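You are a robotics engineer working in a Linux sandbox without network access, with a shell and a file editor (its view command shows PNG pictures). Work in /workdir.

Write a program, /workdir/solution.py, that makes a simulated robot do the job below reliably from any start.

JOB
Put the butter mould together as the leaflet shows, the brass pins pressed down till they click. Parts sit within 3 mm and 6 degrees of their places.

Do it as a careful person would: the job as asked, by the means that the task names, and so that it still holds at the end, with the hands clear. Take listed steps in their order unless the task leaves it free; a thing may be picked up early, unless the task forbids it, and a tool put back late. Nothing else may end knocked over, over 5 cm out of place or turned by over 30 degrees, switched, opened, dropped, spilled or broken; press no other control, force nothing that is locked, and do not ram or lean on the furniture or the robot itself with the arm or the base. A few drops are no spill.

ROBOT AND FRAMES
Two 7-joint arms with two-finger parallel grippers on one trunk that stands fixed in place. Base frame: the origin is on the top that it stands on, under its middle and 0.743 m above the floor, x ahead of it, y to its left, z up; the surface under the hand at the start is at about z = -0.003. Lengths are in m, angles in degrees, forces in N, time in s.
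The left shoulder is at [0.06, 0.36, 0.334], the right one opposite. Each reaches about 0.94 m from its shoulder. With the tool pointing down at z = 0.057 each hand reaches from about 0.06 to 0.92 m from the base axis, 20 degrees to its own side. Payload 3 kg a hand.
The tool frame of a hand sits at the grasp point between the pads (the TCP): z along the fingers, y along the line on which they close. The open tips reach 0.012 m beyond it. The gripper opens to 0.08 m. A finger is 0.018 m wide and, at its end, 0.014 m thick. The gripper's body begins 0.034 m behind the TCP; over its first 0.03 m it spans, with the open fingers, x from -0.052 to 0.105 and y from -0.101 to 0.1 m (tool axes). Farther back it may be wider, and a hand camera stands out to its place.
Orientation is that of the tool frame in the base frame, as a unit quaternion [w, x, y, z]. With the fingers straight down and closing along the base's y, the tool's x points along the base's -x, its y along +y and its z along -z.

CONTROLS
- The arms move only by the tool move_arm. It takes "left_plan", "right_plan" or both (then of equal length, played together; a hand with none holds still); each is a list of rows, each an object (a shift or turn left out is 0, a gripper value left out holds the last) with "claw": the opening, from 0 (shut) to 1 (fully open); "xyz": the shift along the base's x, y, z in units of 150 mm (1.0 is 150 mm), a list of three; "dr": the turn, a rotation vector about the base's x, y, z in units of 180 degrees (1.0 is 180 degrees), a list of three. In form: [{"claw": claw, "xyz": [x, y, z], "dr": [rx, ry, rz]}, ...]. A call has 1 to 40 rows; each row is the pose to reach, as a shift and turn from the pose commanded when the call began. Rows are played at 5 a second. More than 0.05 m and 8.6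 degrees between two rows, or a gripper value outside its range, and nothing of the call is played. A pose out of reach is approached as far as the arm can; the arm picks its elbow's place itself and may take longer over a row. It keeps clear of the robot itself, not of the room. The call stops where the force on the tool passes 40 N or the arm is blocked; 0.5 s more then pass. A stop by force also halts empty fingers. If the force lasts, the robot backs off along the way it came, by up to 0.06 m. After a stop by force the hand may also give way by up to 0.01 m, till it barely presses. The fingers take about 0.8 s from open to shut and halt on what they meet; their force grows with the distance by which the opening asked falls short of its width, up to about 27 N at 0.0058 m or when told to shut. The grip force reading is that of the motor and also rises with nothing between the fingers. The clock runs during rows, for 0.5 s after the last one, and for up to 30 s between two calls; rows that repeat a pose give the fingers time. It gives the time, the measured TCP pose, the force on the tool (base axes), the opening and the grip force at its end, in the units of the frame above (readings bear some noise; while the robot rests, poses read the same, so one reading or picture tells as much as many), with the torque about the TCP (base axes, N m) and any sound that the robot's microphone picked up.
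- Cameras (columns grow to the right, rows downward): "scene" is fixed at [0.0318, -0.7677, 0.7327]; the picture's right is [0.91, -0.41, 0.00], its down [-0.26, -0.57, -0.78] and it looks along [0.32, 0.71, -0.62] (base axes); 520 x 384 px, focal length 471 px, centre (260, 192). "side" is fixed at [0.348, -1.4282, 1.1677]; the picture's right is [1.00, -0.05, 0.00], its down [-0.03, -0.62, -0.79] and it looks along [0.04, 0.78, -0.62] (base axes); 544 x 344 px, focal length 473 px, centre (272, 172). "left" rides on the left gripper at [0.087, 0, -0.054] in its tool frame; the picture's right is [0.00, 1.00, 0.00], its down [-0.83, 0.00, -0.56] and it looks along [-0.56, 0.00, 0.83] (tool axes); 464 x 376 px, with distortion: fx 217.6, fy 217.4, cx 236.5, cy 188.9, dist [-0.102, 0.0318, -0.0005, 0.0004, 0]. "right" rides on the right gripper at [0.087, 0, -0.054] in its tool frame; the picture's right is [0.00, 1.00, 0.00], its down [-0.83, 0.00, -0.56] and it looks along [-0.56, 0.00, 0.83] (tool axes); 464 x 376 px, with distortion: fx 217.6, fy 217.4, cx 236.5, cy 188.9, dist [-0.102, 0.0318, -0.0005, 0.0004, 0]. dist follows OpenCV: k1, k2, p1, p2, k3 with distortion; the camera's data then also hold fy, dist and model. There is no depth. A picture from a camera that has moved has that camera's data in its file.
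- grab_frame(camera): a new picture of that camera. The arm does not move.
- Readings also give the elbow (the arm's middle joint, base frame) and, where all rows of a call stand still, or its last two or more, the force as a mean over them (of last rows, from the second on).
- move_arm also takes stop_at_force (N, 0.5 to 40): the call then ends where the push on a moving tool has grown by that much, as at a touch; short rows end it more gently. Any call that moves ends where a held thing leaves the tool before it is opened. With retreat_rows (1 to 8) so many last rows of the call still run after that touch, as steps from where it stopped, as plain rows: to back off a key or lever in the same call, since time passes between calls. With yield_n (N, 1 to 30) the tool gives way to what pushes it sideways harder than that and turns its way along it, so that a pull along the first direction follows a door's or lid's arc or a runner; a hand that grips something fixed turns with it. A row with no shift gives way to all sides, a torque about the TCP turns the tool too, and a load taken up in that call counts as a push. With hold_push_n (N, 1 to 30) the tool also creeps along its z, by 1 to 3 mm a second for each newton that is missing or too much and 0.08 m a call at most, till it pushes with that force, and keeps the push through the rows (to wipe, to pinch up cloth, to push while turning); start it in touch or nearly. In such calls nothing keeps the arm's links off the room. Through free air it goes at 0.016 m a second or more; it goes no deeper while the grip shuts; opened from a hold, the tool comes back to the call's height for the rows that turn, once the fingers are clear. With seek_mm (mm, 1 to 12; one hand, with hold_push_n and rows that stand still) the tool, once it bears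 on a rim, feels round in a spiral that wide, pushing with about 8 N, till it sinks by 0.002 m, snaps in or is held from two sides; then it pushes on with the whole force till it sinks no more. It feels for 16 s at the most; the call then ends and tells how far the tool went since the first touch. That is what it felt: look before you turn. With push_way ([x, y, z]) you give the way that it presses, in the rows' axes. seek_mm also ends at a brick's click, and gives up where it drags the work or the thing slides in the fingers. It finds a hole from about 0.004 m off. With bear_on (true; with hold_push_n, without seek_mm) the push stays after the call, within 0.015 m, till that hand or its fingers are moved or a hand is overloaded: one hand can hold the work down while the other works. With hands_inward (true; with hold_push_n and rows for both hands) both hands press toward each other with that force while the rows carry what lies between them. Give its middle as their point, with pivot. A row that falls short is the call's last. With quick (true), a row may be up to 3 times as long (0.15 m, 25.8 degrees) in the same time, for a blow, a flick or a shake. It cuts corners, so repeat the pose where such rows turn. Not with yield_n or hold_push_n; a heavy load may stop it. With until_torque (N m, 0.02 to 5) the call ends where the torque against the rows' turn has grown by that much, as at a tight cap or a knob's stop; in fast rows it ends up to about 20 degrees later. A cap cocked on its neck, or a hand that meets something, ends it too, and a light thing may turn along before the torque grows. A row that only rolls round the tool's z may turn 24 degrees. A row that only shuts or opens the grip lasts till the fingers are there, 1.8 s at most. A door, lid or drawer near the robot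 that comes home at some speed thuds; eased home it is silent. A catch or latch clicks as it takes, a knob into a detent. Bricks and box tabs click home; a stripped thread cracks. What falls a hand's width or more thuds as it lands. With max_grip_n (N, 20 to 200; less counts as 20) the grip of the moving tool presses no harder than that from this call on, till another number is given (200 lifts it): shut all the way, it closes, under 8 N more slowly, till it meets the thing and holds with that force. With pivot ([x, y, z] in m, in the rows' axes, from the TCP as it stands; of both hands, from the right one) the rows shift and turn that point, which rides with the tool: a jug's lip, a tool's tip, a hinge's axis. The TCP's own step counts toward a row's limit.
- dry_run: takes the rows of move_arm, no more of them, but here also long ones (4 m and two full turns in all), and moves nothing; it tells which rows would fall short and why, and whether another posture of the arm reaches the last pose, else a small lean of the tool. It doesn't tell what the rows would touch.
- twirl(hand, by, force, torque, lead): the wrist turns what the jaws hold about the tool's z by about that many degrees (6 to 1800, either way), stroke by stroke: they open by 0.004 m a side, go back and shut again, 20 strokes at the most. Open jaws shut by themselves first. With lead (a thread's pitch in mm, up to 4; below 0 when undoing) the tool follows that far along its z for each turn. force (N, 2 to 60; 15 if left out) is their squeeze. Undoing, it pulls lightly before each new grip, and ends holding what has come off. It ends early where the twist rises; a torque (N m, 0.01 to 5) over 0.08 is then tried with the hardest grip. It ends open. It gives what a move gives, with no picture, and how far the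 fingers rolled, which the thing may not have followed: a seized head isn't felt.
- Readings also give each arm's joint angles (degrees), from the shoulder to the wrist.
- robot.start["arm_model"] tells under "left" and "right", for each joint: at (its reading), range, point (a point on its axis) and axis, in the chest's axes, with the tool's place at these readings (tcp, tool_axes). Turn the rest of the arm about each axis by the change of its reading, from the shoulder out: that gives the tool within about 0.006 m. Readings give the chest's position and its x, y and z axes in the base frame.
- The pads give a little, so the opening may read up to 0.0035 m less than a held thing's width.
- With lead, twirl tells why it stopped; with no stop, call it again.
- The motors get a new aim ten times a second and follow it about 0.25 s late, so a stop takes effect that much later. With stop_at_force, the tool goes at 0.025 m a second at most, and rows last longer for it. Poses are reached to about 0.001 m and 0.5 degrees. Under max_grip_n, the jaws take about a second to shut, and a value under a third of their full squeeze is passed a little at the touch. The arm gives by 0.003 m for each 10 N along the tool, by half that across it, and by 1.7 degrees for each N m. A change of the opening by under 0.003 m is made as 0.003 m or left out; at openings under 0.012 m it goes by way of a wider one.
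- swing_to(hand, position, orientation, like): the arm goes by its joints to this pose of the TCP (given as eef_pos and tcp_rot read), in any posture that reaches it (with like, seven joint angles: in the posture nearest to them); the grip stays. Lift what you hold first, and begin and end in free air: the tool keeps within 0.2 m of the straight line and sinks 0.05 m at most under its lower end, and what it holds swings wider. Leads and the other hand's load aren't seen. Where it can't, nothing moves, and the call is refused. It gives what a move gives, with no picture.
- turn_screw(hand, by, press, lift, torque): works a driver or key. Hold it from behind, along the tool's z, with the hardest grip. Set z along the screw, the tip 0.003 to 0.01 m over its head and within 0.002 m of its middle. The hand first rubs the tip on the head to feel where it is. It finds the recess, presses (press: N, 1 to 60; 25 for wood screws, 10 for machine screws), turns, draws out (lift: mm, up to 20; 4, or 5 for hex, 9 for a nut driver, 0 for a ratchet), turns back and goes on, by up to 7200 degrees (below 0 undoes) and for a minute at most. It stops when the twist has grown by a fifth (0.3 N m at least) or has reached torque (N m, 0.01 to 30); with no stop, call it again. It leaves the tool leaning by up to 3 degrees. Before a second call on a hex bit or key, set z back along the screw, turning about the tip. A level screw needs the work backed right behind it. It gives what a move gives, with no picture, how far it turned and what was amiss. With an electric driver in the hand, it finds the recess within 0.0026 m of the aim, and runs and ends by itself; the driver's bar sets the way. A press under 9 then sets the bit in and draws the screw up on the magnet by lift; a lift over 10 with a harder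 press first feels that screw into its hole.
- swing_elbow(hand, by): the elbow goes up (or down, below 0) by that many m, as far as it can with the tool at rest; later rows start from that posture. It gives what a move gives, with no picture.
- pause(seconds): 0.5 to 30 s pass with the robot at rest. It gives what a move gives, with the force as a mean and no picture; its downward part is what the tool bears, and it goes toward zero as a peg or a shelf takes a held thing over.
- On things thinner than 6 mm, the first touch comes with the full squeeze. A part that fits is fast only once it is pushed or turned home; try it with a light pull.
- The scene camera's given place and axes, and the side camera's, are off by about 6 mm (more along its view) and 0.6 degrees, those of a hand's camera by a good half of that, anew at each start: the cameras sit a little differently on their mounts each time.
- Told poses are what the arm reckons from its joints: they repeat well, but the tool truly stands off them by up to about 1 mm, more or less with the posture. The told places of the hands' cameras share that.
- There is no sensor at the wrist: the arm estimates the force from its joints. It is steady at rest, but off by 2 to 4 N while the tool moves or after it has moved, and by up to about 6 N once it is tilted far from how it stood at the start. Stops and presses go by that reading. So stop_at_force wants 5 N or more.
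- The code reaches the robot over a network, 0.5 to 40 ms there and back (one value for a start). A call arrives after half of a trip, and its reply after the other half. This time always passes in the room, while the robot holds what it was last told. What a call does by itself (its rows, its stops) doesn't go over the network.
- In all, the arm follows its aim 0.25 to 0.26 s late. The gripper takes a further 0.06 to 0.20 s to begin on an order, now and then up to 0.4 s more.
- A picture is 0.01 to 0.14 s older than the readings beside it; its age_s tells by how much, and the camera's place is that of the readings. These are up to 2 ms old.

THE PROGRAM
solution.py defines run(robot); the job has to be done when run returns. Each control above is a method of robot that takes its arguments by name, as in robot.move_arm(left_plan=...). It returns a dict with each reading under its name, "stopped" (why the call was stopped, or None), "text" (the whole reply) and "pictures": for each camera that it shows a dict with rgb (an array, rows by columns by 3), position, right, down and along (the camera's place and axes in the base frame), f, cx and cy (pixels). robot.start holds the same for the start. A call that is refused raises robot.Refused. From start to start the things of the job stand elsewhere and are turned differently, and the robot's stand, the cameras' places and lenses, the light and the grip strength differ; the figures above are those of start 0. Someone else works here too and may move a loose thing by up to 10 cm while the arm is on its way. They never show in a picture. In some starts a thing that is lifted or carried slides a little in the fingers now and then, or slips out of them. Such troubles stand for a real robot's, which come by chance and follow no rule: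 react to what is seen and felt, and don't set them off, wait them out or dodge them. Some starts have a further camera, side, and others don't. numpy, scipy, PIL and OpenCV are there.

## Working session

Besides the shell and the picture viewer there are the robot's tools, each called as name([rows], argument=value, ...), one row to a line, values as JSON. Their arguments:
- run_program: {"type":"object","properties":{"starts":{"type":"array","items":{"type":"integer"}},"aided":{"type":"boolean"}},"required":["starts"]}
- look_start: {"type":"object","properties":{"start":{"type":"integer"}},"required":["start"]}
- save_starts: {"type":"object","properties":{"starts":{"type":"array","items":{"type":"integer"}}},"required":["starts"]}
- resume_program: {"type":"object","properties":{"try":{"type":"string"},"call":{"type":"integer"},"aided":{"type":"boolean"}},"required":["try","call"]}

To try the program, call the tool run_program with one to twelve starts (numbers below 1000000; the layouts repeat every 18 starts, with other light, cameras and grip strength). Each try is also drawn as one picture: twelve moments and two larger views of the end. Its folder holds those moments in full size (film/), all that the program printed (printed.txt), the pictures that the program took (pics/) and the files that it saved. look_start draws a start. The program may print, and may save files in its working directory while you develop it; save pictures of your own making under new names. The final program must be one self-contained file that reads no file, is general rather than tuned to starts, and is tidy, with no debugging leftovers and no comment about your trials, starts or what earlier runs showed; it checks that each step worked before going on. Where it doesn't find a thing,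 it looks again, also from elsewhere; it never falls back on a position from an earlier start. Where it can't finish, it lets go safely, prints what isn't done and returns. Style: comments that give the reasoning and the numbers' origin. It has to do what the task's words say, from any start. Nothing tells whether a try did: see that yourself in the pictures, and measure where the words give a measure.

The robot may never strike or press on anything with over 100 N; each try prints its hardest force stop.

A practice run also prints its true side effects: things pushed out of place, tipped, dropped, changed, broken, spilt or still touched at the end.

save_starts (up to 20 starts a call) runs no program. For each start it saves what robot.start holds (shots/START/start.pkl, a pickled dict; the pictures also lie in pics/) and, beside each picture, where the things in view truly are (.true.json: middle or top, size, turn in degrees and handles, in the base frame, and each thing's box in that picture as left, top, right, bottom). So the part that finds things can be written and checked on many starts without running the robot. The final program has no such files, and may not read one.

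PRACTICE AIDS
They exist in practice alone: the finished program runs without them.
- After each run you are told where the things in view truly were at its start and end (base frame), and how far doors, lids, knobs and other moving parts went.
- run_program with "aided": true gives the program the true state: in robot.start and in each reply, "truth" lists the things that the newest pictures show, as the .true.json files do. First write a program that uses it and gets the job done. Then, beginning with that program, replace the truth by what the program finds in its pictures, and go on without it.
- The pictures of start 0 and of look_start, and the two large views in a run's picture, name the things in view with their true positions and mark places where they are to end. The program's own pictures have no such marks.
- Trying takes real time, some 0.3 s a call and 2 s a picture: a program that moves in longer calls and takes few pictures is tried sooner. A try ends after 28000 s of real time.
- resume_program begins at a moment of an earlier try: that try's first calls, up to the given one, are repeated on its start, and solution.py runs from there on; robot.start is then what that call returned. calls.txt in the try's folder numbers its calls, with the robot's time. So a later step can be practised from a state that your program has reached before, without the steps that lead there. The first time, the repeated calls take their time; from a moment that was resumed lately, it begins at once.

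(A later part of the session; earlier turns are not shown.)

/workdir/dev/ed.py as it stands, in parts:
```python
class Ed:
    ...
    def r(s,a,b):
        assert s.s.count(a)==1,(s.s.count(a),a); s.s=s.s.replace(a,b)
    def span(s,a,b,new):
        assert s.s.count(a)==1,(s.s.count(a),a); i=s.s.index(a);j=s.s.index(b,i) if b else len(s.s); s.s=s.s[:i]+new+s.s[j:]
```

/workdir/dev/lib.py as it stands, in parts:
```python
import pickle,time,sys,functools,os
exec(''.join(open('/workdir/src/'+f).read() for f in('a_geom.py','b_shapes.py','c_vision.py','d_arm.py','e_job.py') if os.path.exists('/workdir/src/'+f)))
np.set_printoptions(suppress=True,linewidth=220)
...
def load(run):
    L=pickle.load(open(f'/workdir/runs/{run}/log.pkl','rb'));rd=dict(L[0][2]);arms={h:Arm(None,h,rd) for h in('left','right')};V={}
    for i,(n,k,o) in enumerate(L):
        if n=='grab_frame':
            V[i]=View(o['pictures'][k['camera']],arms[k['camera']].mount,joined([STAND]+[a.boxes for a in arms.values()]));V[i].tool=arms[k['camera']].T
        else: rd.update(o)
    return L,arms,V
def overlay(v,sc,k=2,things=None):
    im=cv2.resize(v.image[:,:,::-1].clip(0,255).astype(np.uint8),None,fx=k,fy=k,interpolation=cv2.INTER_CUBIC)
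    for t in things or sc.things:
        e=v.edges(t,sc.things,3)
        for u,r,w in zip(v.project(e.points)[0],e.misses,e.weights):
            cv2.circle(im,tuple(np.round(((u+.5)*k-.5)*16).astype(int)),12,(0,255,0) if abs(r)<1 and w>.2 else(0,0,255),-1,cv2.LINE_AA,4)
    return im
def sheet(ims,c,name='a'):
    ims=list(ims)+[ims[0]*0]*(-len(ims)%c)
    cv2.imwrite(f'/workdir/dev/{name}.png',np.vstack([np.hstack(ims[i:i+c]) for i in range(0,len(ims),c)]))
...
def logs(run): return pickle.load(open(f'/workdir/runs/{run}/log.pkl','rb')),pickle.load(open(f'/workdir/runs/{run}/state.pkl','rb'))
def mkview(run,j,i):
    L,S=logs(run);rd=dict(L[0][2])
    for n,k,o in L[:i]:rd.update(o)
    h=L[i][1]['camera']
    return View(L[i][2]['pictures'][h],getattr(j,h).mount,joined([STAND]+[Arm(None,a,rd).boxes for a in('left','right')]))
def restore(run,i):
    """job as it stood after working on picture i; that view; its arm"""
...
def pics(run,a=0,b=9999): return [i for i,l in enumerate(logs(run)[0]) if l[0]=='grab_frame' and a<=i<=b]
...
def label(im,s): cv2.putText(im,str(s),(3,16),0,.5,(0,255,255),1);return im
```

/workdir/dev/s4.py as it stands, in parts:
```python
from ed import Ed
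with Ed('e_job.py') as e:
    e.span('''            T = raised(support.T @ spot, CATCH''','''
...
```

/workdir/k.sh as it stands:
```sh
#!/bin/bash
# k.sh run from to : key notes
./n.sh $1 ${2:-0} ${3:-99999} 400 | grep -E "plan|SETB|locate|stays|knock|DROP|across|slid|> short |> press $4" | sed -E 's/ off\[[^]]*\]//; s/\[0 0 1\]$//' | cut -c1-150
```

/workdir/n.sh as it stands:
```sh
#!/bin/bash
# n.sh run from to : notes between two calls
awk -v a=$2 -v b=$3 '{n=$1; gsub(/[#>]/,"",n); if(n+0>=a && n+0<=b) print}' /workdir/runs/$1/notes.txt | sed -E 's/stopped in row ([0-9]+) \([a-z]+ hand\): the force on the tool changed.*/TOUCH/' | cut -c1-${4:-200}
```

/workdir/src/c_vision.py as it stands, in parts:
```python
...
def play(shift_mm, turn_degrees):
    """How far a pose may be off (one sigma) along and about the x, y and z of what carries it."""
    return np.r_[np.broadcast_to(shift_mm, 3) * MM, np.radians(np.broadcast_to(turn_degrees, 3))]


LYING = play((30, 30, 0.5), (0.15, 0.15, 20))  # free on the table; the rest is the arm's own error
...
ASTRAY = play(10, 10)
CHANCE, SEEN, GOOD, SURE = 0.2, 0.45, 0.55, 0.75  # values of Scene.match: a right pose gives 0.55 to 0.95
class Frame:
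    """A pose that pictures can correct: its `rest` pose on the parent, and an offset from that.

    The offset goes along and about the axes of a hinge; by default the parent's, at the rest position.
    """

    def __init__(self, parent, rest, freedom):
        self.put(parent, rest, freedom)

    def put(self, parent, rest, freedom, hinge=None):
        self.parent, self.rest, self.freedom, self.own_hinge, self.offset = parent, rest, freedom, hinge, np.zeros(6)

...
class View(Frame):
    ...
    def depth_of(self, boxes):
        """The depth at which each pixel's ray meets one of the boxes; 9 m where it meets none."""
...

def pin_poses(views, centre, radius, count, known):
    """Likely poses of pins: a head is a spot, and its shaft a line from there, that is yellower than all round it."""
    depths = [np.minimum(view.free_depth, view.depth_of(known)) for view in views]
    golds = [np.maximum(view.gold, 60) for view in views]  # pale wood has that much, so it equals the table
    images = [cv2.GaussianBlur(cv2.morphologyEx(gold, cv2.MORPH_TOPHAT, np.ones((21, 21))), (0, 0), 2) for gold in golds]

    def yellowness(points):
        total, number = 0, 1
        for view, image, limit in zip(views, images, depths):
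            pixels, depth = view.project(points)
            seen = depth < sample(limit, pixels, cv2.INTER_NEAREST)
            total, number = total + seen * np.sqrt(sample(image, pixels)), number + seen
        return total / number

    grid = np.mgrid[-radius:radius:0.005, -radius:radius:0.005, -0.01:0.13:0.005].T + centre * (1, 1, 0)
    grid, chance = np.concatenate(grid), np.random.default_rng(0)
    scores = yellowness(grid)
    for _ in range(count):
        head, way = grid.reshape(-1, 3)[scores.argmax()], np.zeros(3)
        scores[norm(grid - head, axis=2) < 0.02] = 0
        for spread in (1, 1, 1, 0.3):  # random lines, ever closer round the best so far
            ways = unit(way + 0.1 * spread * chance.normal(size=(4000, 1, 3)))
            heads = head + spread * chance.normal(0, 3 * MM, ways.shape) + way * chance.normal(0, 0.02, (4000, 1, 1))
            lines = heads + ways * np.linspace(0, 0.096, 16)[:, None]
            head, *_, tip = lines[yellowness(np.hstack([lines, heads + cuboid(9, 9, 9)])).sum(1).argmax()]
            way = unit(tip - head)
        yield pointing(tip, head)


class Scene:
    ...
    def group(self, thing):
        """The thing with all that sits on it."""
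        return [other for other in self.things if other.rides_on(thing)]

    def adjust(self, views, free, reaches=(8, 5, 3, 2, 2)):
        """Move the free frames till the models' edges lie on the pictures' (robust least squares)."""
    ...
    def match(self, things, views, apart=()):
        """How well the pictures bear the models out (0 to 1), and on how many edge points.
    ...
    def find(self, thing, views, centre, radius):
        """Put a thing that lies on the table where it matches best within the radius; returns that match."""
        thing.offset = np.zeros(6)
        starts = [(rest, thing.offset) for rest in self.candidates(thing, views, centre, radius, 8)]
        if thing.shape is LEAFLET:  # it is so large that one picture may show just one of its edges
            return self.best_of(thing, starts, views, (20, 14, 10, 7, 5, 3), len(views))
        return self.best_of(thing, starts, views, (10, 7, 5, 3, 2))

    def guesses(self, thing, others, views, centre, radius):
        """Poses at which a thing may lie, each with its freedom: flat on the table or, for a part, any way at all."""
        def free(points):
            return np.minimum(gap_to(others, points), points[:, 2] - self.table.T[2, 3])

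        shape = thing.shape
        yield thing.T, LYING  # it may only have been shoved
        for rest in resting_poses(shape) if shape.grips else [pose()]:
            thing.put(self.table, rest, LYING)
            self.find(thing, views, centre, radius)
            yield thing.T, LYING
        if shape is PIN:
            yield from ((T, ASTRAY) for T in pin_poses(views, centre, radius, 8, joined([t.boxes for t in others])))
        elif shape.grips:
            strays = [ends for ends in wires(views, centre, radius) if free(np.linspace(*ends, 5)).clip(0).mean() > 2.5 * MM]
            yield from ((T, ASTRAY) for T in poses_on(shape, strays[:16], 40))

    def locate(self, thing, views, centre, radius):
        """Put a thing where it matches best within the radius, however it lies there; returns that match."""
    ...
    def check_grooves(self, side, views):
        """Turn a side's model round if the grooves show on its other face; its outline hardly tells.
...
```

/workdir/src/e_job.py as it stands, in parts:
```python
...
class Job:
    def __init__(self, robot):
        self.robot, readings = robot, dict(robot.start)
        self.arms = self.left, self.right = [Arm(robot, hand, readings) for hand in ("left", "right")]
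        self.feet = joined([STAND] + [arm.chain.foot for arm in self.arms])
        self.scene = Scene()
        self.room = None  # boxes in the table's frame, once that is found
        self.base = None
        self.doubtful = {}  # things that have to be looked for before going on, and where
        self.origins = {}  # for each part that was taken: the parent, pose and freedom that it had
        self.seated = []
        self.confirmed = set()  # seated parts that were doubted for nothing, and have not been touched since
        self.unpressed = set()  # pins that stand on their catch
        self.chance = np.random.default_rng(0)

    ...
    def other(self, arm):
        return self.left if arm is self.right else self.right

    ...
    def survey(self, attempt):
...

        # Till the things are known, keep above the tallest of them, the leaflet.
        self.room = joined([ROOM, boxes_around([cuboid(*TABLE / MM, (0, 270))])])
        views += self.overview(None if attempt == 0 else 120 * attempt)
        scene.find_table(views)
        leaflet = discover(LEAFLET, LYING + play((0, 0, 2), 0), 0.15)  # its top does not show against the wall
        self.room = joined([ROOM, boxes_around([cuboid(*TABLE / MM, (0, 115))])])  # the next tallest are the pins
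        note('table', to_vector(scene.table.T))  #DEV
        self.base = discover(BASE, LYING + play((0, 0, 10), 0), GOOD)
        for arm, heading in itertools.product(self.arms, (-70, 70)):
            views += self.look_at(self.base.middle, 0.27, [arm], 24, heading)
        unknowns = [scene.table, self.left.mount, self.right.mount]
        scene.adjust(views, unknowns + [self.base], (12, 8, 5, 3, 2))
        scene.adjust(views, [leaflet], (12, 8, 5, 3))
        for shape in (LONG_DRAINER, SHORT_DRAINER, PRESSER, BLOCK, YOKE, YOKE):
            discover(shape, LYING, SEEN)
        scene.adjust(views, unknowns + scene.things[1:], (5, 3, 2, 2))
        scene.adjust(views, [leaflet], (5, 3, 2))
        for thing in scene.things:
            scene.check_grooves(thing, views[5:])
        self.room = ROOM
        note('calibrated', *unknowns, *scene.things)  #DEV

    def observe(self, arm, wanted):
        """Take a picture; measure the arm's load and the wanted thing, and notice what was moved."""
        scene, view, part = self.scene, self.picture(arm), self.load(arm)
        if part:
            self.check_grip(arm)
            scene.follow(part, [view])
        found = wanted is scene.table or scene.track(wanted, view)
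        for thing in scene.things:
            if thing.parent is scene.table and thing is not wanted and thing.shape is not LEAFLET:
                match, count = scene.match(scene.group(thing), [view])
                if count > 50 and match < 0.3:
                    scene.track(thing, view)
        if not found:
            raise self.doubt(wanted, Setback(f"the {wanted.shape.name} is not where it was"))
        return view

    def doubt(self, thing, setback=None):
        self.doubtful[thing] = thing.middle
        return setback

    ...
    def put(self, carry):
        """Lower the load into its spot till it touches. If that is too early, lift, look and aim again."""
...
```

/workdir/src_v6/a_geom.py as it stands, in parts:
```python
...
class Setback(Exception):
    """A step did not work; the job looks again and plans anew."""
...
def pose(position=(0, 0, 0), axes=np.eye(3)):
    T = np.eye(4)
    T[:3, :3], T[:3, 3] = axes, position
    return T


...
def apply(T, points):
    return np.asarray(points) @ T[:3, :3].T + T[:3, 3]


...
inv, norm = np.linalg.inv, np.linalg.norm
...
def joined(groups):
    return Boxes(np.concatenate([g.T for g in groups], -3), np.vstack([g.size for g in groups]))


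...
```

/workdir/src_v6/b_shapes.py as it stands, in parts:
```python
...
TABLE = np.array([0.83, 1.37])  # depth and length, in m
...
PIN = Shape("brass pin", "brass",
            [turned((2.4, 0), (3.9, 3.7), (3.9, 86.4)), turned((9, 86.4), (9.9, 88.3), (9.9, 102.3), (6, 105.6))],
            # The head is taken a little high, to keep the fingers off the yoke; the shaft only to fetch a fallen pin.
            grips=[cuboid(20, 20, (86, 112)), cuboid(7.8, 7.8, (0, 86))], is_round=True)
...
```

```bash
cd /workdir; ./k.sh 023_start41 0 | sed -n 18,75p
```

```text
220> SETBACK the end piece slipped out of the fingers
227> stays <end err[-14.9 53 0.1 0.3 0]> 0.18
227> locate <end err[4.4 -2.7 0.9 16.1 90]> 0.52 [0.01 0.05 0.22 0.52]
239> stays <end err[-15.1 53.5 -0.1 0.4 0]> 0.14
239> locate <end err[0.5 -0.3 0.3 43.2 90]> 0.67 [0.65 0.65 0.65 0.67]
239> plan left <end err[0.5 -0.3 0.3 43.2 90]> 23.31 Carry 0.06 -0.89 -0.45 TABLE [-0.06 -0.36 0.056] [-0 0 -1]
262> SETBACK the end piece slipped out of the fingers
270> stays <end err[-7.3 111.6 -38.4 19.9 0]> 0.00
270> locate <end err[0.7 -1.1 0.7 0 0]> 0.78 [0.2 0.42 0.77 0.78]
270> plan left <end err[0.7 -1.1 0.7 0 0]> 0.49 Carry 0.01 -1.00 -1.00 seat [0.06 0 0.022] 
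294> short 0.06 1 <end err[-0.2 0.4 0.9 -0.2 0]>
299> plan left <end err[1 -0.3 1 0.3 0]> 5.00 Carry 0.01 -1.00 -1.00 TABLE [0.12 -0.33 0] 
324> short -0.66 1 <end err[0.3 0.6 0.3 -0.2 0]>
327> plan right <end err[0 0.7 1 -0 0]> 0.00 Carry 0.01 -1.00 -1.00 seat [-0.06 0 0.022] 
354> short -0.07 1 <end err[0.3 -0.8 0.6 -0.2 0]>
359> plan left <yoke err[0.6 -0.6 0.6 -0.1 0]> 0.00 Carry 0.02 -1.00 -1.00 seat [0.078 0 0.058] 
387> short -0.65 1 <yoke err[0.7 -0.4 -0.2 -0.1 0]>
392> plan right <yoke err[0.3 -0.5 0.6 0.1 0]> 0.61 Carry 0.02 -1.00 -1.00 seat [-0.078 0 0.058] 
419> short -0.15 1 <yoke err[0.2 -0.4 0.8 0.1 0]>
424> plan left <brass err[0 -0.6 0.3 0.3 0]> 0.30 Carry 0.02 -1.00 -1.00 seat [0.078 0 0.008] 
454> short 9.03 1 <brass err[0.7 -0.4 0.4 1.9 1]>
471> press left True 1.12 [-0 -0 -0.118 -0 0 -0.524]
474> plan left <brass err[-0.4 -0.1 0.2 0.3 0]> 2.77 Carry 0.02 -0.89 -0.89 seat [-0.078 0 0.008] 
489> SETBACK the left arm did not get through
495> stays <brass err[80.1 255.9 31.5 -5.6 85]> 0.00
495> locate <brass err[-118.2 27.7 58.9 -13.9 1]> 0.33 [0.15 0.26 0.27 0.33]
510> stays <brass err[80.6 256.2 30.4 -5.7 85]> 0.00
510> locate <brass err[16.8 43.9 2 6.3 1]> 0.24 [0.13 0.16 0.19 0.24]
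524> locate <brass err[10.2 49.7 9 -8.9 1]> 0.31 [0 0.02 0.09 0.31]
533> stays <brass err[80 255.1 31.5 -5.6 85]> 0.00
533> locate <brass err[-2.6 -8.3 3.8 -13.8 85]> 0.57 [0.24 0.27 0.27 0.57]
548> stays <brass err[80.2 255.3 31.2 -5.6 85]> 0.00
548> locate <brass err[19.6 39.8 10.5 10.7 1]> 0.29 [0.06 0.09 0.1 0.29]
548> SETBACK the brass pin was not found
554> stays <brass err[80.3 255.7 31.3 -5.8 85]> 0.00
554> locate <brass err[7.4 48 5.7 -8.7 1]> 0.36 [0.11 0.11 0.22 0.36]
569> stays <brass err[80.8 256 30.3 -5.8 85]> 0.00
569> locate <brass err[34 46.4 11.6 -4.4 1]> 0.29 [0.15 0.16 0.28 0.29]
583> locate <brass err[14.8 42.4 4.3 -12.4 1]> 0.27 [0 0.05 0.05 0.27]
592> stays <brass err[80.4 254.9 31.6 -5.8 85]> 0.00
592> locate <brass err[21.8 34.9 9.4 -5.1 1]> 0.32 [0.13 0.16 0.26 0.32]
608> stays <brass err[80.4 255.4 31.2 -5.7 85]> 0.00
608> locate <brass err[0.5 -0.1 1 -13.1 85]> 0.73 [0.1 0.14 0.24 0.73]
608> plan left <brass err[0.5 -0.1 1 -13.1 85]> 8.53 Carry 0.01 -0.99 -1.00 TABLE [-0.048 -0.185 0.004] [0.998 -0 0.069]
622> SETBACK the brass pin slipped out of the fingers
633> stays <brass err[-0.6 -4 1.8 -13.5 85]> 0.72
633> plan left <brass err[-0.6 -4 1.8 -13.5 85]> 8.55 Carry 0.01 -0.99 -1.00 TABLE [-0.048 -0.185 0.004] [0.998 -0 0.069]
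657> short -1.34 1 <brass err[0.5 -2.7 -0.1 13.5 86]>
660> plan left <brass err[0.9 -2.2 1.2 -14.8 86]> 3.22 Carry 0.02 -0.92 -0.45 seat [-0.078 0 0.008] 
664> SETBACK the brass pin is not where it was
675> stays <brass err[1.1 -1 1.1 14.7 86]> 0.77
676> plan left <brass err[1.1 -1 1.1 14.7 86]> 3.23 Carry 0.02 -0.92 -0.45 seat [-0.078 0 0.008] 
684> SETBACK the brass pin is not where it was
695> stays <brass err[1 -1.1 1.1 14.6 86]> 0.76
696> plan left <brass err[1 -1.1 1.1 14.6 86]> 3.23 Carry 0.02 -0.92 -0.45 seat [-0.078 0 0.008] 
704> SETBACK the brass pin is not where it was
715> stays <brass err[1 -0.8 1 14.8 86]> 0.76
716> plan left <brass err[1 -0.8 1 14.8 86]> 3.22 Carry 0.02 -0.92 -0.45 seat [-0.078 0 0.008] 
```

```bash
cd /workdir; ./n.sh 023_start41 474 495 190; ./n.sh 023_start41 657 684 190; cd dev; cat > t1.py <<'E'
from lib import *
run='023_start41';ims=[]
for i in pics(run,490,511)[:6]+pics(run,660,690):
    j,v,a=restore(run,i)
    pin=[t for t in j.scene.things if t.shape is PIN and t not in j.seated]
    ims.append(label(overlay(v,j.scene,1,pin),i))
sheet(ims,4)
E
python t1.py
```

```text
  #474 move l 717.80 [408.9 235.5 190.3] [22 -16 -3 160 -1 36 -166] [0.2 -0.7 -0.4] 49.90   
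474> plan left <brass off[0 0 0 0 0 0] err[-0.4 -0.1 0.2 0.3 0]> 2.77 Carry 0.02 -0.89 -0.89 seat [-0.078 0 0.008] [0 0 1]
  #475 swin l 727.00 [530.1 584.9 219.7] [-15 19 -10 108 -1 80 -9] [-3.3 0.6 0.6] 49.90   
  #476 move l 727.90 [530.2 584.9 219.7] [-15 19 -10 108 -1 80 -9] [-3.3 0.6 0.6] 35.90   
478> track <short off[4.9 4.4 -0.2 0 -0 3.2] err[0 -0.4 0.8 0.2 0]> 0.85 158
478> aim <brass off[0.1 -0.3 -0 0 0 -0] err[-0.5 -0.5 0.6 0.2 0]> 0.64 24
  #480 move l 730.60 [531.3 584.3 150.1] [-15 25 -10 110 0 72 -9] [-2.8 -1.6 1.5] 35.90   
482> track <short off[5.2 4.3 -0.3 0 -0 3.3] err[0.3 -0.5 0.7 0.3 0]> 0.82 190
482> aim <brass off[0 -0.4 -0 0 -0 -0] err[-0.3 -0.6 0.5 0.2 0]> 0.60 38
  #484 move l 732.70 [530.9 584.3 129.9] [-15 27 -10 111 0 70 -9] [-3 -1.1 1.1] 35.90   
  #485 move l 734.50 [530.5 584.7 99.8] [-16 30 -9 111 1 66 -9] [-2.2 -0.4 0.9] 35.90   
  #486 move l 735.60 [530.5 584.6 99.6] [-16 30 -9 111 1 66 -9] [-2.1 -0.6 1] 19.40   
  #487 move l 737.50 [529.8 584.6 129.7] [-16 27 -10 111 0 70 -9] [-3 -0.7 -1.2] 19.40   
  #488 move l 739.40 [530 584.6 219.7] [-15 19 -10 108 -1 80 -9] [-2.6 -1.1 -0.8] 19.40   
  #489 swin l 741.00 [452.5 361.1 255.6] [-1 -5 3 134 -3 78 -5] [-1.8 -0.1 1.1] 0.00 stopped (left hand): the held thing left the tool; the commanded pose is now the measured one heard: thud
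489> SETBACK the left arm did not get through
  #490 swin l 742.60 [424.3 368.8 209.6] [-12 -16 11 154 1 51 -16] [0.1 -1.8 0.1] 0.00   
  #493 swin l 746.50 [444.8 333.1 209.8] [-5 -15 7 155 16 44 64] [-1.4 -2.9 0] 0.00   
495> stays <brass off[-0 -0 -0 0 -0 0] err[80.1 255.9 31.5 -5.6 85]> 0.00
495> locate <brass off[0 0 0 0 0 0] err[-118.2 27.7 58.9 -13.9 1]> 0.33 [0.15 0.26 0.27 0.33]
  #657 move l 1064.70 [319.5 23.2 5.6] [47 26 2 150 -15 -0 4] [-2.3 -1 -0.1] 6.80 TOUCH
657> short -1.34 1 <brass off[-0 -0.1 0.1 -0 0.1 -0] err[0.5 -2.7 -0.1 13.5 86]>
  #658 move l 1065.60 [319.5 23.2 5.5] [47 26 2 150 -15 -0 4] [-1.9 -0.7 -0.4] 22.90   
  #659 move l 1067.50 [319.3 24.3 65.1] [39 14 10 153 -12 8 0] [-2.6 0.7 -0.6] 22.90   
  #660 move l 1069.20 [319 23.9 186] [35 -8 18 154 6 30 -13] [0.6 -1.7 -1.2] 22.90   
660> plan left <brass off[0 0 0 0 0 0] err[0.9 -2.2 1.2 -14.8 86]> 3.22 Carry 0.02 -0.92 -0.45 seat [-0.078 0 0.008] [0 0 1]
  #661 swin l 1078.20 [347.8 -25 128.8] [56 19 -2 123 -2 61 -184] [0.9 -0.8 0.2] 22.90   
  #662 move l 1079.20 [347.9 -24.9 128.8] [56 19 -2 123 -2 61 -184] [0.9 -1.2 0.3] 35.90   
664> track <brass off[-1.5 0.4 -0.1 0 0 0.7] err[0.1 -1.1 1.1 -14 86]> 0.42 66
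664> SETBACK the brass pin is not where it was
  #665 move l 1081.80 [348.2 -25.2 191] [55 12 -1 122 -2 69 -184] [1.1 -0.2 -0.5] 35.90   
  #666 swin l 1085.30 [588.4 392.5 419.9] [11 2 -14 101 -1 88 -92] [-1 -1.6 0] 35.90   OFF [-2 2 -1 101 -1 88 -92]
  #667 swin l 1088.10 [289.8 758.3 649.8] [-57 -9 -3 81 -0 108 1] [-0.8 -1.7 -1.1] 35.90   
  #668 swin r 1093.40 [308.5 -14.8 169] [133 -4 -81 145 2 44 29] [-1.5 0 -1] 33.40   
  #671 swin r 1099.50 [520 -360 450.3] [1 -18 -1 121 -0 78 0] [-0.2 0.2 -0.6] 33.40   
  #672 swin l 1101.90 [598.4 361 395.5] [-27 -4 25 113 8 71 39] [0 -1.2 0.3] 35.90   
  #673 swin l 1104.20 [311.9 -21.6 168.7] [4 1 51 145 16 34 79] [-2.4 -1.5 0.3] 35.90   
675> stays <brass off[0.3 1.5 -0.1 0 0 -0.5] err[1.1 -1 1.1 14.7 86]> 0.77
  #676 move l 1106.70 [311.9 -21.6 191.4] [4 -3 50 144 20 39 76] [-0.6 -0.7 -1.2] 35.90   
676> plan left <brass off[0 0 0 0 0 0] err[1.1 -1 1.1 14.7 86]> 3.23 Carry 0.02 -0.92 -0.45 seat [-0.078 0 0.008] [0 0 1]
  #677 swin l 1118.00 [347.3 -24.7 128.2] [58 19 -4 124 -1 60 -185] [1.3 -1.7 0.2] 35.90   
  #678 move l 1118.70 [347.4 -24.7 128.2] [58 19 -4 124 -1 60 -185] [1.2 -1.7 0.1] 35.90   
680> track <brass off[-0.7 -0.3 -0.1 0 0 0.2] err[0.6 -1.1 1.1 14.9 86]> 0.47 66
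680> track <long off[-0.5 -5.7 0 0 -0 -2.6] err[-2.9 -7.8 1 0.4 0]> 0.71 54
680> aim <brass off[-0.7 -0.3 -0.1 0 0 0.2] err[0.6 -1.1 1.1 14.9 86]> 0.47 66
  #682 move l 1122.00 [347.6 -24.5 58.7] [58 28 -4 123 -0 53 -186] [1.4 -1 -0.6] 35.90   
684> track <brass off[-1 0.7 -0.2 0 0 0.1] err[0.3 -0.2 0.9 14.8 86]> 0.43 67
684> SETBACK the brass pin is not where it was
```

View /workdir/dev/a.png

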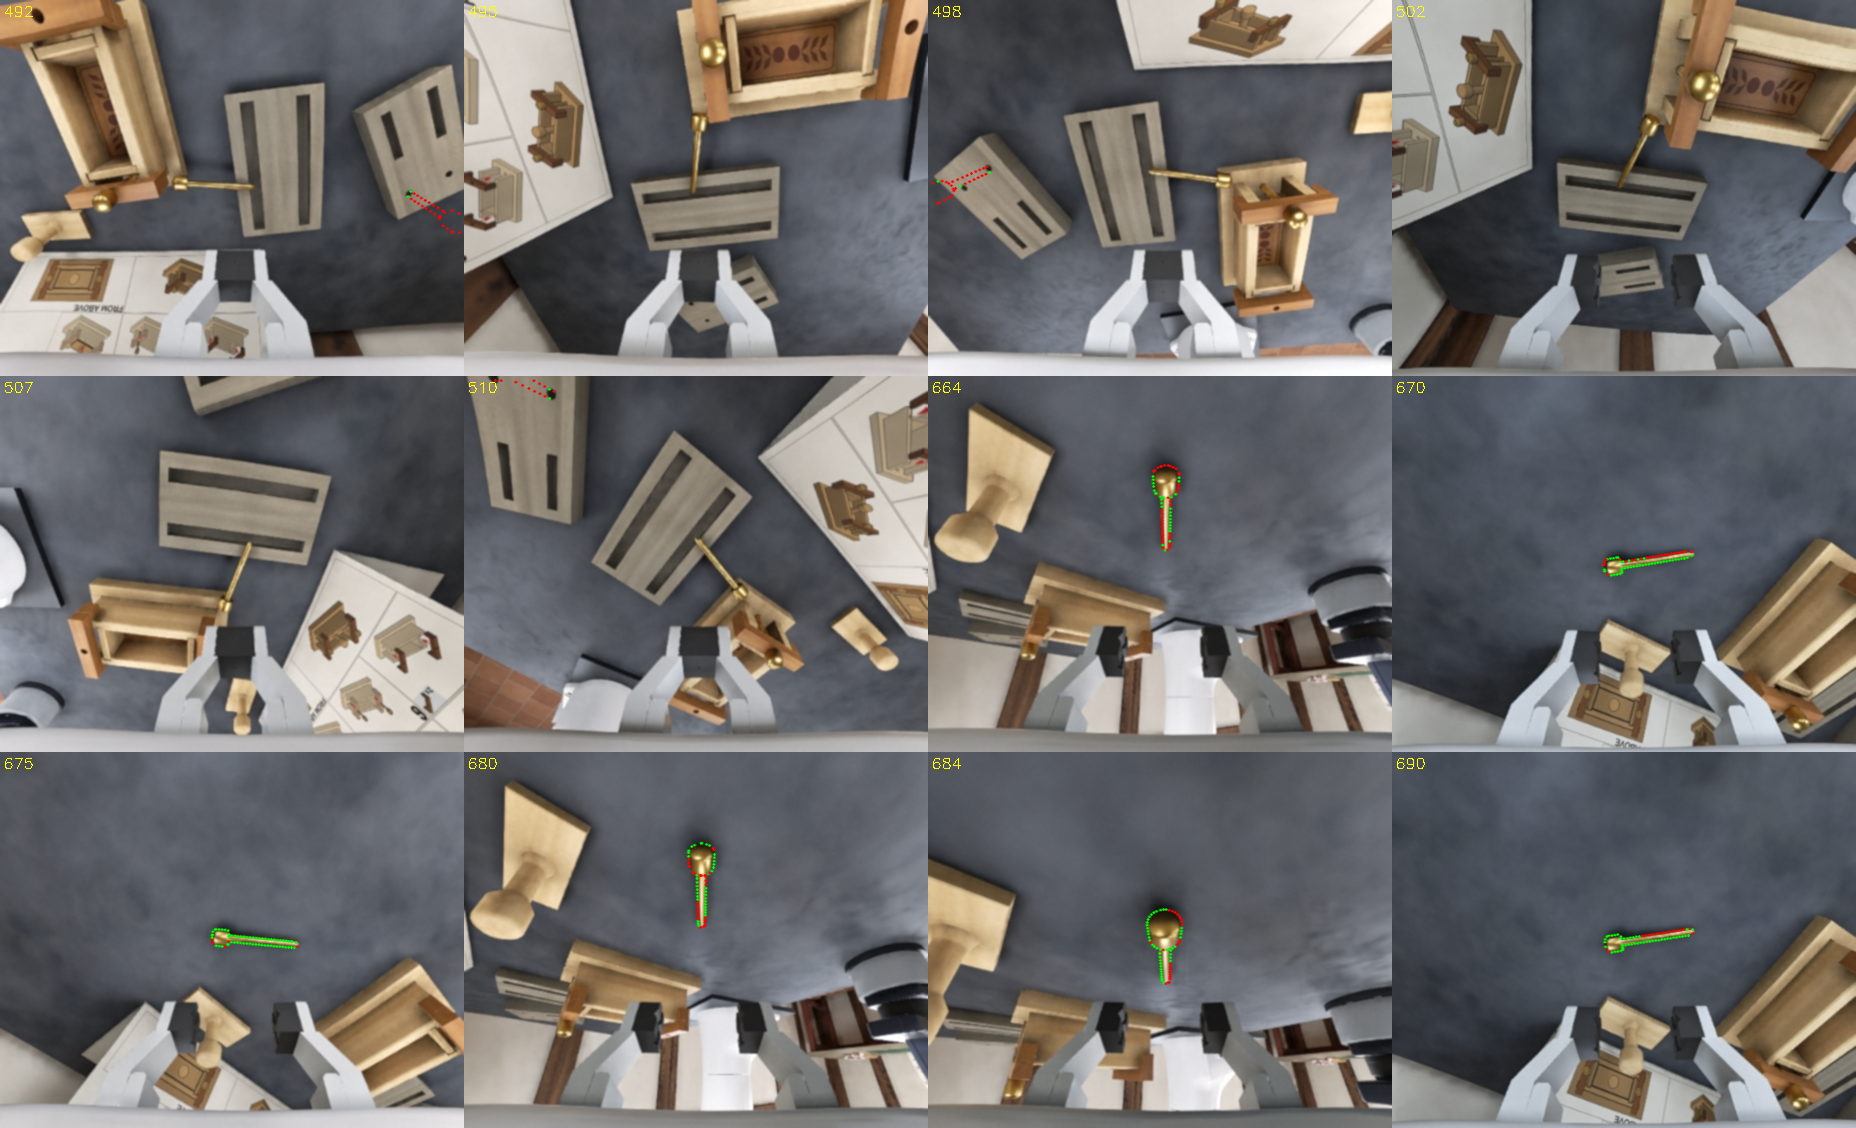

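```bash
cd /workdir/dev; cat s6.py; cat > t1.py <<'E'
from lib import *
run='023_start41';ims=[]
j,v,a=restore(run,608);true=[t for t in j.scene.things if t.shape is PIN and t not in j.seated][0].T
P=pics(run,490,511)
j,v,a=restore(run,P[-1]);sc=j.scene;V=[mkview(run,j,i) for i in P]
pin=[t for t in sc.things if t.shape is PIN and t not in j.seated][0];others=[t for t in sc.things if t is not pin]
ends=lambda T:apply(T,np.array([[0,0,0],[0,0,.096]]))
for W in (V[:2],V):
  for T in [true]+list(pin_poses(W,np.array([.45,.36,.04]),.3,8,joined([t.boxes for t in others]))):
    rest=inv(sc.table.T)@T;pin.put(sc.table,rest,ASTRAY,pose(apply(rest,PIN.middle)));sc.adjust(W,[pin],(6,4,3,2))
    print(((ends(T)-ends(true))*1e3).round().ravel(),((ends(pin.T)-ends(true))*1e3).round().ravel(),np.round(sc.match([pin],W,others),2))
for v in V[:4]:
    g=np.maximum(v.gold,60);im=cv2.GaussianBlur(cv2.morphologyEx(g,cv2.MORPH_TOPHAT,np.ones((21,21))),(0,0),2)
    ims+=[v.gold.astype(np.uint8),(np.sqrt(im)*30).clip(0,255).astype(np.uint8)]
sheet(ims,4)
E
python t1.py
```

```text
from lib import *
import re,glob
if not os.path.exists('pincases.pkl'):
    C=[]
    for d in sorted(glob.glob('/workdir/runs/0[12][0189]_*')):
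        run=d.split('/')[-1]
        if run<'018':continue
        for l in open(d+'/notes.txt'):
            m=re.match(r'(\d+)> stays <brass',l)
            if not m:continue
            i=int(m[1]);P=pics(run,0,i);L,S=logs(run)
            if i not in S:continue
            j,v,a=restore(run,i)
            for n in(6,2):
                V=[mkview(run,j,k) for k in P[-n:]];M=[np.eye(3)-np.outer(v.T[:3,2],v.T[:3,2]) for v in V]
                ce=np.linalg.solve(sum(M),sum(m@v.T[:3,3] for m,v in zip(M,V)))
                if max(norm(m@(ce-v.T[:3,3])) for m,v in zip(M,V))<.02:break
            pins=[t for t in j.scene.things if t.shape is PIN and t not in j.seated]
            tr=[t for k in P[-n:] for t in L[k][2]['truth'] if 'pin' in t['name'] and t['tilt']>3]
            if not tr or not pins:continue
            t=min(tr[::-1],key=lambda t:round(norm(t['centre']-ce),2))
            th=min(pins,key=lambda p:norm(p.middle-t['centre']) if p.parent is j.scene.table or p.T[2,2]<.999 else 1+j.scene.match([p],V)[0])
            C.append((run,i,j.scene,V,th,t,ce))
        logs.cache_clear()
    for c in C:
        for t in c[2].things:
            t.shape=t.shape.name
            if isinstance(t.parent,Arm):t.hand_to(c[2].table,LYING)
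    pickle.dump(C,open('pincases.pkl','wb'))
C=pickle.load(open('pincases.pkl','rb'))
for c in C:
    for t in c[2].things:t.shape=BYNAME[t.shape]
def er(T,t):return norm(apply(T,(0,0,.0528))-t['centre'])*1e3,abs(np.degrees(np.arccos(T[2,2]))-t['tilt'])
if __name__=='__main__':
  for run,i,sc,V,th,t,ce in [c for c in C if len(c[3])==6 and c[5]["centre"][2]>.01][int(sys.argv[1])::2]:
    K=joined([o.boxes for o in sc.things if o is not th]);E=[er(T,t) for T in pin_poses(V,ce,.3,8,K)];k=np.sum(E,1).argmin()
    th.put(sc.table,pose((0,-.6,0)),LYING);m=sc.locate(th,V,ce,.3);b=min(sc.results,key=lambda r:sum(er(r[1],t)))
    print(run,i,len(V),'tilt',t['tilt'],'z',t['centre'][2],'cand %d %.0f/%.0f'%(k,*E[k]),'nearest %.2f %.0f/%.0f'%(b[0],*er(b[1],t)),'got %.2f %.0f/%.0f'%(m,*er(th.T,t)),'BAD'*bool(sum(er(th.T,t))>8),flush=True)
[0. 0. 0. 0. 0. 0.] [ 0.  0.  1.  0. -0. -4.] [  0.72 122.  ]
[-86. -72. 160. -28. -40.  75.] [-82. -79. 154. -26. -47.  68.] [  0.16 101.  ]
[ -41. -104.  100.   -4.   -4.   -7.] [ -40. -100.   88.   -4.   -5.  -19.] [ 0.26 34.  ]
[-89. -62. 172. -36. -32.  88.] [-88. -66. 171. -36. -37.  86.] [  0.12 132.  ]
[-149.  -90.  132. -174.  -41.   57.] [-149.  -91.  132. -171.  -45.   56.] [ 0.43 75.  ]
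[-109. -128.  186. -130.   -6.  103.] [-115. -137.  177. -134.   -6.   97.] [  0.17 117.  ]
[-145.  -96.  139. -164.   10.   49.] [-149.  -93.  132. -167.   11.   42.] [ 0.18 75.  ]
[-147.  -84.  130. -169.  -47.   61.] [-152.  -90.  128. -172.  -53.   57.] [ 0.44 72.  ]
[-86. -67. 165. -29. -41.  85.] [-87. -69. 166. -29. -42.  86.] [  0.14 134.  ]
[0. 0. 0. 0. 0. 0.] [ 0.  0.  2.  0. -0. -2.] [  0.71 362.  ]
[ -49. -101.   99.   -3.   -4.   -7.] [ -53. -104.   94.   -2.   -4.  -11.] [  0.29 167.  ]
[ -20. -123.  118.  -25.  -47.   21.] [ -19. -124.  119.  -24.  -43.   20.] [  0.18 151.  ]
[-141. -116.   66.  -14.  -43.   76.] [-140. -116.   72.  -13.  -43.   81.] [  0.18 343.  ]
[-142. -112.  143. -166.  -21.   56.] [-148. -111.  136. -170.  -22.   47.] [  0.1 134. ]
[-212. -175.   65. -163.    9.   56.] [-208. -172.   69. -169.   12.   48.] [  0.32 138.  ]
[-201.  -66.   64. -172.  -73.   56.] [-205.  -66.   57. -180.  -72.   47.] [ 0.06 27.  ]
[ -58. -140.  141.  -13.  -44.   34.] [ -62. -139.  135.  -13.  -43.   29.] [  0.12 180.  ]
[-113. -113.   80. -144.  -59.    9.] [-118. -113.   75. -148.  -58.    1.] [  0.13 125.  ]
```

View /workdir/dev/a.png

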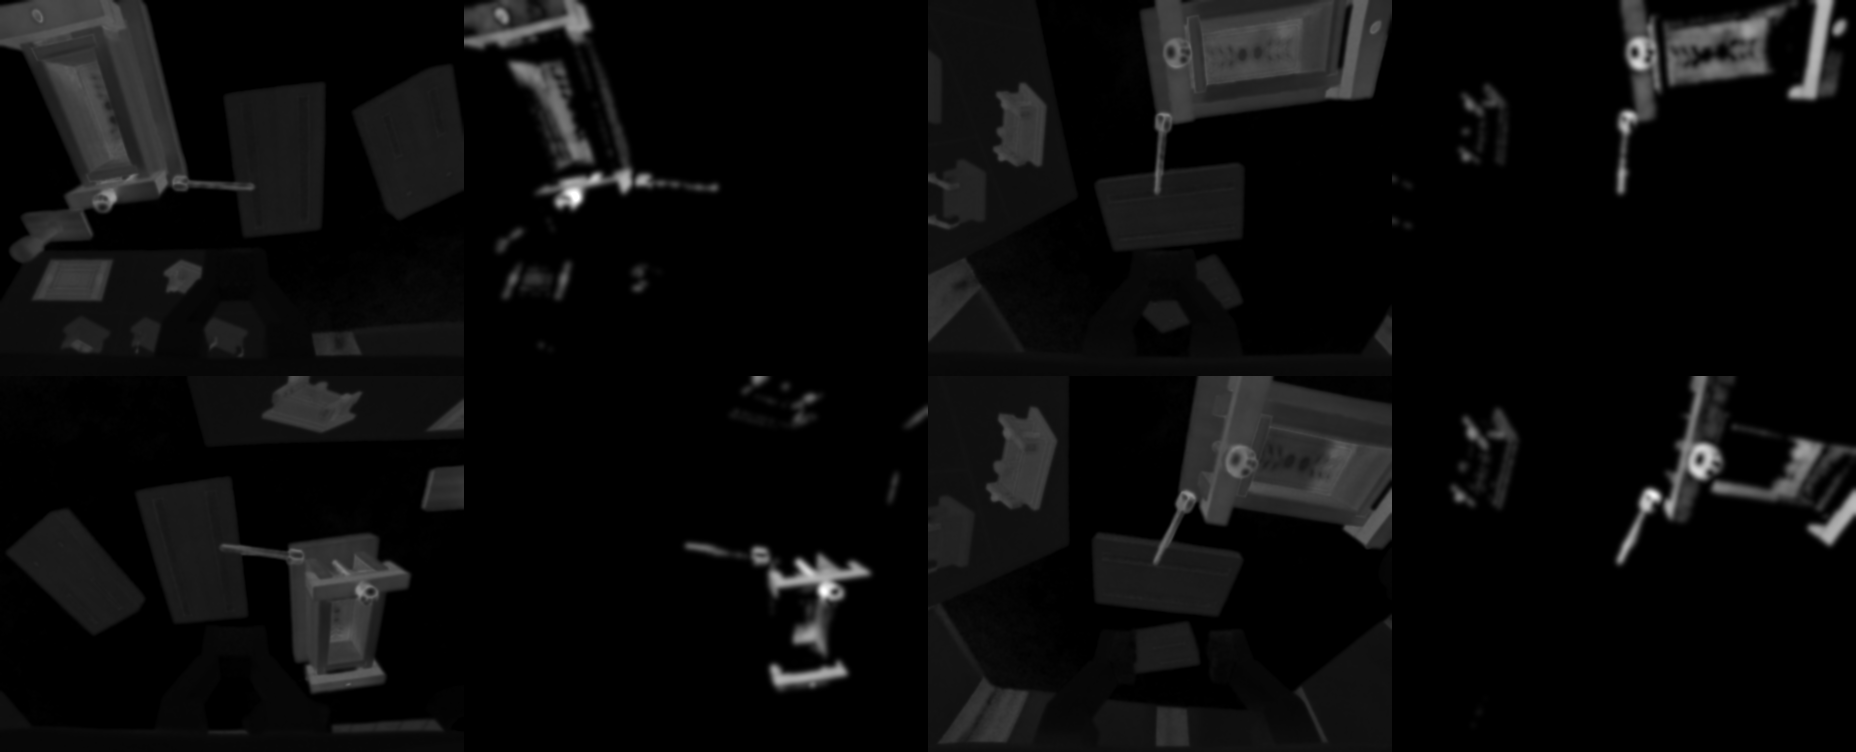

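```bash
cd /workdir/dev; cat > e1.py <<'E'
from ed import *
with Ed('c_vision.py') as e:
    e.span('''    golds = [np.maximum(view.gold, 60)''','''    def yellowness''','''    images = []
    for view, depth in zip(views, depths):
        gold = np.maximum(view.gold, 60)  # pale wood has that much, so it equals the table
        bare = cv2.erode(depth, np.ones((7, 7))) > 8  # elsewhere the yellow may be a known thing's own
        spots = cv2.morphologyEx(gold, cv2.MORPH_TOPHAT, np.ones((21, 21)))
        images.append(cv2.GaussianBlur(np.where(bare, spots, spots / 6), (0, 0), 2))

''')
with Ed('e_job.py') as e:
    e.r('''        if not found:
            raise self.doubt(wanted''','''        if not found and wanted not in self.confirmed:  # one poor picture does not outweigh a search
            raise self.doubt(wanted''')
    e.r('''        self.confirmed = set()  # seated parts that were doubted for nothing, and have not been touched since''',
        '''        self.confirmed = set()  # things that a search has found, and that have not been touched since''')
    e.r('''LYING + play((0, 0, 10), 0), GOOD)''','''LYING + play((0, 0, 10), 0), SEEN)''')
    e.r('''        scene.adjust(views, [leaflet], (12, 8, 5, 3))
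''','''        if scene.match([self.base], views)[0] < SURE:
            raise Setback("the pictures do not agree on the base")
        scene.adjust(views, [leaflet], (12, 8, 5, 3))
''')
    e.r('''        scene.adjust(views, [leaflet], (5, 3, 2))
        for thing in scene.things:
            scene.check_grooves(thing, views[5:])
''','''        scene.find(leaflet, views, centre, TABLE[1] / 2)  # surer now that all else is accounted for
        for thing in scene.things[1:]:
            scene.check_grooves(thing, views[5:])
            if thing.parent is scene.table and scene.match(scene.group(thing), views)[0] < SEEN:
                self.doubt(thing)  # it may have been moved between the pictures
''')
E
PYTHONPATH=. python e1.py; sed -i "s#runs/0\[12\]\[0189\]_\*#runs/0[12][012389]_*#" s6.py; rm pincases.pkl; python s6.py 0 > /tmp/o0; cat /tmp/o0; python s6.py 1
```

```text
Still running in the background as job /tmp/bash_jobs.1000/a2eca95235c0 (pid 8955).rm: cannot remove 'pincases.pkl': No such file or directory
bash:  8961 Killed                     python s6.py 0 > /tmp/o0
```

```bash
cd /workdir/dev; free -g | head -2; df -h /workdir | tail -1; cat > s6.py <<'E'
from lib import *
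import re,glob
def er(T,t):return norm(apply(T,(0,0,.0528))-t['centre'])*1e3,abs(np.degrees(np.arccos(T[2,2]))-t['tilt'])
def cases():
    for d in sorted(glob.glob('/workdir/runs/0*_*')):
        run=d.split('/')[-1]
        if run<'018' or not os.path.exists(d+'/log.pkl'):continue
        c=0
        for l in open(d+'/notes.txt'):
            m=re.match(r'(\d+)> locate <brass',l)
            if not m or c>3:continue
            i=int(m[1]);P=pics(run,0,i);L,S=logs(run)
            if i not in S:continue
            Ts=[(np.array(L[k][2]['pictures'][L[k][1]['camera']]['position']),np.array(L[k][2]['pictures'][L[k][1]['camera']]['along'])) for k in P[-6:]]
            M=[np.eye(3)-np.outer(a,a) for p,a in Ts];ce=np.linalg.solve(sum(M),sum(m@p for m,(p,a) in zip(M,Ts)))
            if max(norm(m@(ce-p)) for m,(p,a) in zip(M,Ts))>.02:continue
            j,v,a=restore(run,i);V=[mkview(run,j,k) for k in P[-6:]]
            pins=[t for t in j.scene.things if t.shape is PIN and t not in j.seated]
            tr=[t for k in P[-6:] for t in L[k][2]['truth'] if 'pin' in t['name'] and t['tilt']>3]
            if not tr or not pins:continue
            t=min(tr[::-1],key=lambda t:round(norm(t['centre']-ce),2))
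            th=min(pins,key=lambda p:norm(p.middle-t['centre']) if p.parent is j.scene.table or p.T[2,2]<.999 else 1+j.scene.match([p],V)[0])
            c+=1;yield run,i,j.scene,V,th,t,ce
        logs.cache_clear()
if __name__=='__main__':
  for run,i,sc,V,th,t,ce in cases():
    K=joined([o.boxes for o in sc.things if o is not th]);E=[er(T,t) for T in pin_poses(V,ce,.3,8,K)];k=np.sum(E,1).argmin()
    th.put(sc.table,pose((0,-.6,0)),LYING);m=sc.locate(th,V,ce,.3);b=min(sc.results,key=lambda r:sum(er(r[1],t)))
    print(run,i,len(V),'tilt',t['tilt'],'z',t['centre'][2],'cand %d %.0f/%.0f'%(k,*E[k]),'nearest %.2f %.0f/%.0f'%(b[0],*er(b[1],t)),'got %.2f %.0f/%.0f'%(m,*er(th.T,t)),'BAD'*bool(sum(er(th.T,t))>8),flush=True)
E
rm -f pincases.pkl; timeout 560 python s6.py
```

```text
               total        used        free      shared  buff/cache   available
Mem:               3           0           3           0           0           3
/dev/vda        252G  6.9G   75G   9% /
019_start1 524 6 tilt 86 z 0.005 cand 5 27/55 nearest 0.59 30/0 got 0.59 30/0 BAD
019_start1 537 6 tilt 86 z 0.005 cand 5 65/44 nearest 0.40 1/0 got 0.40 1/0 
020_start2 466 6 tilt 12 z 0.067 cand 0 19/27 nearest 0.52 3/3 got 0.52 3/3 
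020_start6 602 6 tilt 28 z 0.06 cand 0 3/1 nearest 0.75 1/0 got 0.75 1/0 
020_start9 471 6 tilt 85 z 0.023 cand 1 4/1 nearest 0.62 1/0 got 0.62 1/0 
020_start9 504 6 tilt 86 z 0.006 cand 7 15/21 nearest 0.66 0/0 got 0.66 0/0 
021_start12 454 6 tilt 11 z 0.056 cand 3 4/3 nearest 0.52 1/1 got 0.52 1/1 
021_start12 496 6 tilt 11 z 0.056 cand 0 12/12 nearest 0.46 4/1 got 0.47 5/1 
021_start12 505 6 tilt 11 z 0.056 cand 1 3/5 nearest 0.51 1/1 got 0.51 1/1 
021_start12 520 6 tilt 11 z 0.056 cand 1 2/4 nearest 0.53 1/1 got 0.53 1/1 
021_start17 619 6 tilt 4 z 0.051 cand 3 18/23 nearest 0.40 11/9 got 0.40 11/9 BAD
022_start52 445 6 tilt 70 z 0.016 cand 6 6/14 nearest 0.57 5/2 got 0.57 5/2 
022_start52 480 6 tilt 70 z 0.016 cand 3 3/6 nearest 0.60 5/1 got 0.60 5/1 
022_start52 486 6 tilt 70 z 0.016 cand 6 6/0 nearest 0.54 5/1 got 0.54 5/1 
022_start52 499 6 tilt 70 z 0.016 cand 4 9/11 nearest 0.55 5/2 got 0.55 5/2 
023_start41 510 6 tilt 85 z 0.018 cand 3 1/3 nearest 0.67 1/0 got 0.67 1/1 
023_start41 548 6 tilt 85 z 0.018 cand 6 4/7 nearest 0.73 1/1 got 0.73 1/1 
023_start41 569 6 tilt 85 z 0.018 cand 1 14/37 nearest 0.67 1/1 got 0.67 1/1 
023_start41 608 6 tilt 85 z 0.018 cand 1 3/6 nearest 0.73 1/2 got 0.73 1/2 
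023_start47 454 6 tilt 8 z 0.058 cand 5 24/20 nearest 0.39 16/4 got 0.39 16/4 BAD
```

```bash
cd /workdir/dev; cat > e1.py <<'E'
from ed import *
with Ed('c_vision.py') as e:
    e.span('''def pin_poses(''','''    def yellowness''','''def pin_poses(views, centre, radius, known, trust):
    """Likely poses of pins: a head is a spot, and its shaft a line from there, that is yellower than all round it.

    In front of the known boxes the yellow may be those things' own, so there it counts `trust` times.
    """
    depths, images = [np.minimum(view.free_depth, view.depth_of(known)) for view in views], []
    for view, depth in zip(views, depths):
        gold = np.maximum(view.gold, 60)  # pale wood has that much, so it equals the table
        spots = cv2.morphologyEx(gold, cv2.MORPH_TOPHAT, np.ones((21, 21)))
        spots[cv2.erode(depth, np.ones((7, 7))) < 8] *= trust
        images.append(cv2.GaussianBlur(spots, (0, 0), 2))

''')
    e.r('''    scores = yellowness(grid)
    for _ in range(count):''','''    scores = yellowness(grid)
    for _ in range(8):''')
    e.r('''            yield from ((T, ASTRAY) for T in pin_poses(views, centre, radius, 8, joined([t.boxes for t in others])))''',
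    '''            known = joined([other.boxes for other in others])
            yield from ((T, ASTRAY) for trust in (0.05, 1) for T in pin_poses(views, centre, radius, known, trust))''')
E
PYTHONPATH=. python e1.py; sed -i 's/for T in pin_poses(V,ce,.3,8,K)/for tr in(.05,1) for T in pin_poses(V,ce,.3,K,tr)/' s6.py; timeout 570 python s6.py
```

```text
019_start1 524 6 tilt 86 z 0.005 cand 5 27/55 nearest 0.59 30/0 got 0.59 30/0 BAD
019_start1 537 6 tilt 86 z 0.005 cand 6 51/59 nearest 0.40 1/0 got 0.40 1/0 
020_start2 466 6 tilt 12 z 0.067 cand 8 7/1 nearest 0.65 1/0 got 0.65 1/0 
020_start6 602 6 tilt 28 z 0.06 cand 15 3/1 nearest 0.75 1/0 got 0.75 1/0 
020_start9 471 6 tilt 85 z 0.023 cand 15 3/1 nearest 0.61 0/0 got 0.61 1/0 
020_start9 504 6 tilt 86 z 0.006 cand 7 18/21 nearest 0.66 0/0 got 0.66 0/0 
021_start12 454 6 tilt 11 z 0.056 cand 9 2/5 nearest 0.52 1/1 got 0.52 1/1 
021_start12 496 6 tilt 11 z 0.056 cand 8 3/4 nearest 0.48 1/2 got 0.48 1/2 
021_start12 505 6 tilt 11 z 0.056 cand 15 4/4 nearest 0.47 1/1 got 0.50 1/1 
021_start12 520 6 tilt 11 z 0.056 cand 9 2/5 nearest 0.52 1/1 got 0.52 1/1 
021_start17 619 6 tilt 4 z 0.051 cand 8 5/3 nearest 0.63 1/1 got 0.63 1/1 
022_start52 445 6 tilt 70 z 0.016 cand 1 49/59 nearest -0.04 51/50 got 0.18 128/34 BAD
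022_start52 480 6 tilt 70 z 0.016 cand 4 53/38 nearest -0.04 66/26 got 0.25 200/12 BAD
022_start52 486 6 tilt 70 z 0.016 cand 6 6/16 nearest 0.54 5/2 got 0.54 5/2 
022_start52 499 6 tilt 70 z 0.016 cand 1 55/57 nearest -0.04 56/51 got 0.18 188/54 BAD
023_start41 510 6 tilt 85 z 0.018 cand 6 33/69 nearest -0.04 16/26 got 0.24 66/83 BAD
023_start41 548 6 tilt 85 z 0.018 cand 15 2/5 nearest 0.73 1/1 got 0.73 1/2 
023_start41 569 6 tilt 85 z 0.018 cand 5 41/64 nearest -0.04 35/50 got 0.30 71/75 BAD
023_start41 608 6 tilt 85 z 0.018 cand 3 2/4 nearest 0.74 1/2 got 0.74 1/2 
023_start47 454 6 tilt 8 z 0.058 cand 8 4/1 nearest 0.70 2/0 got 0.70 2/0 
```

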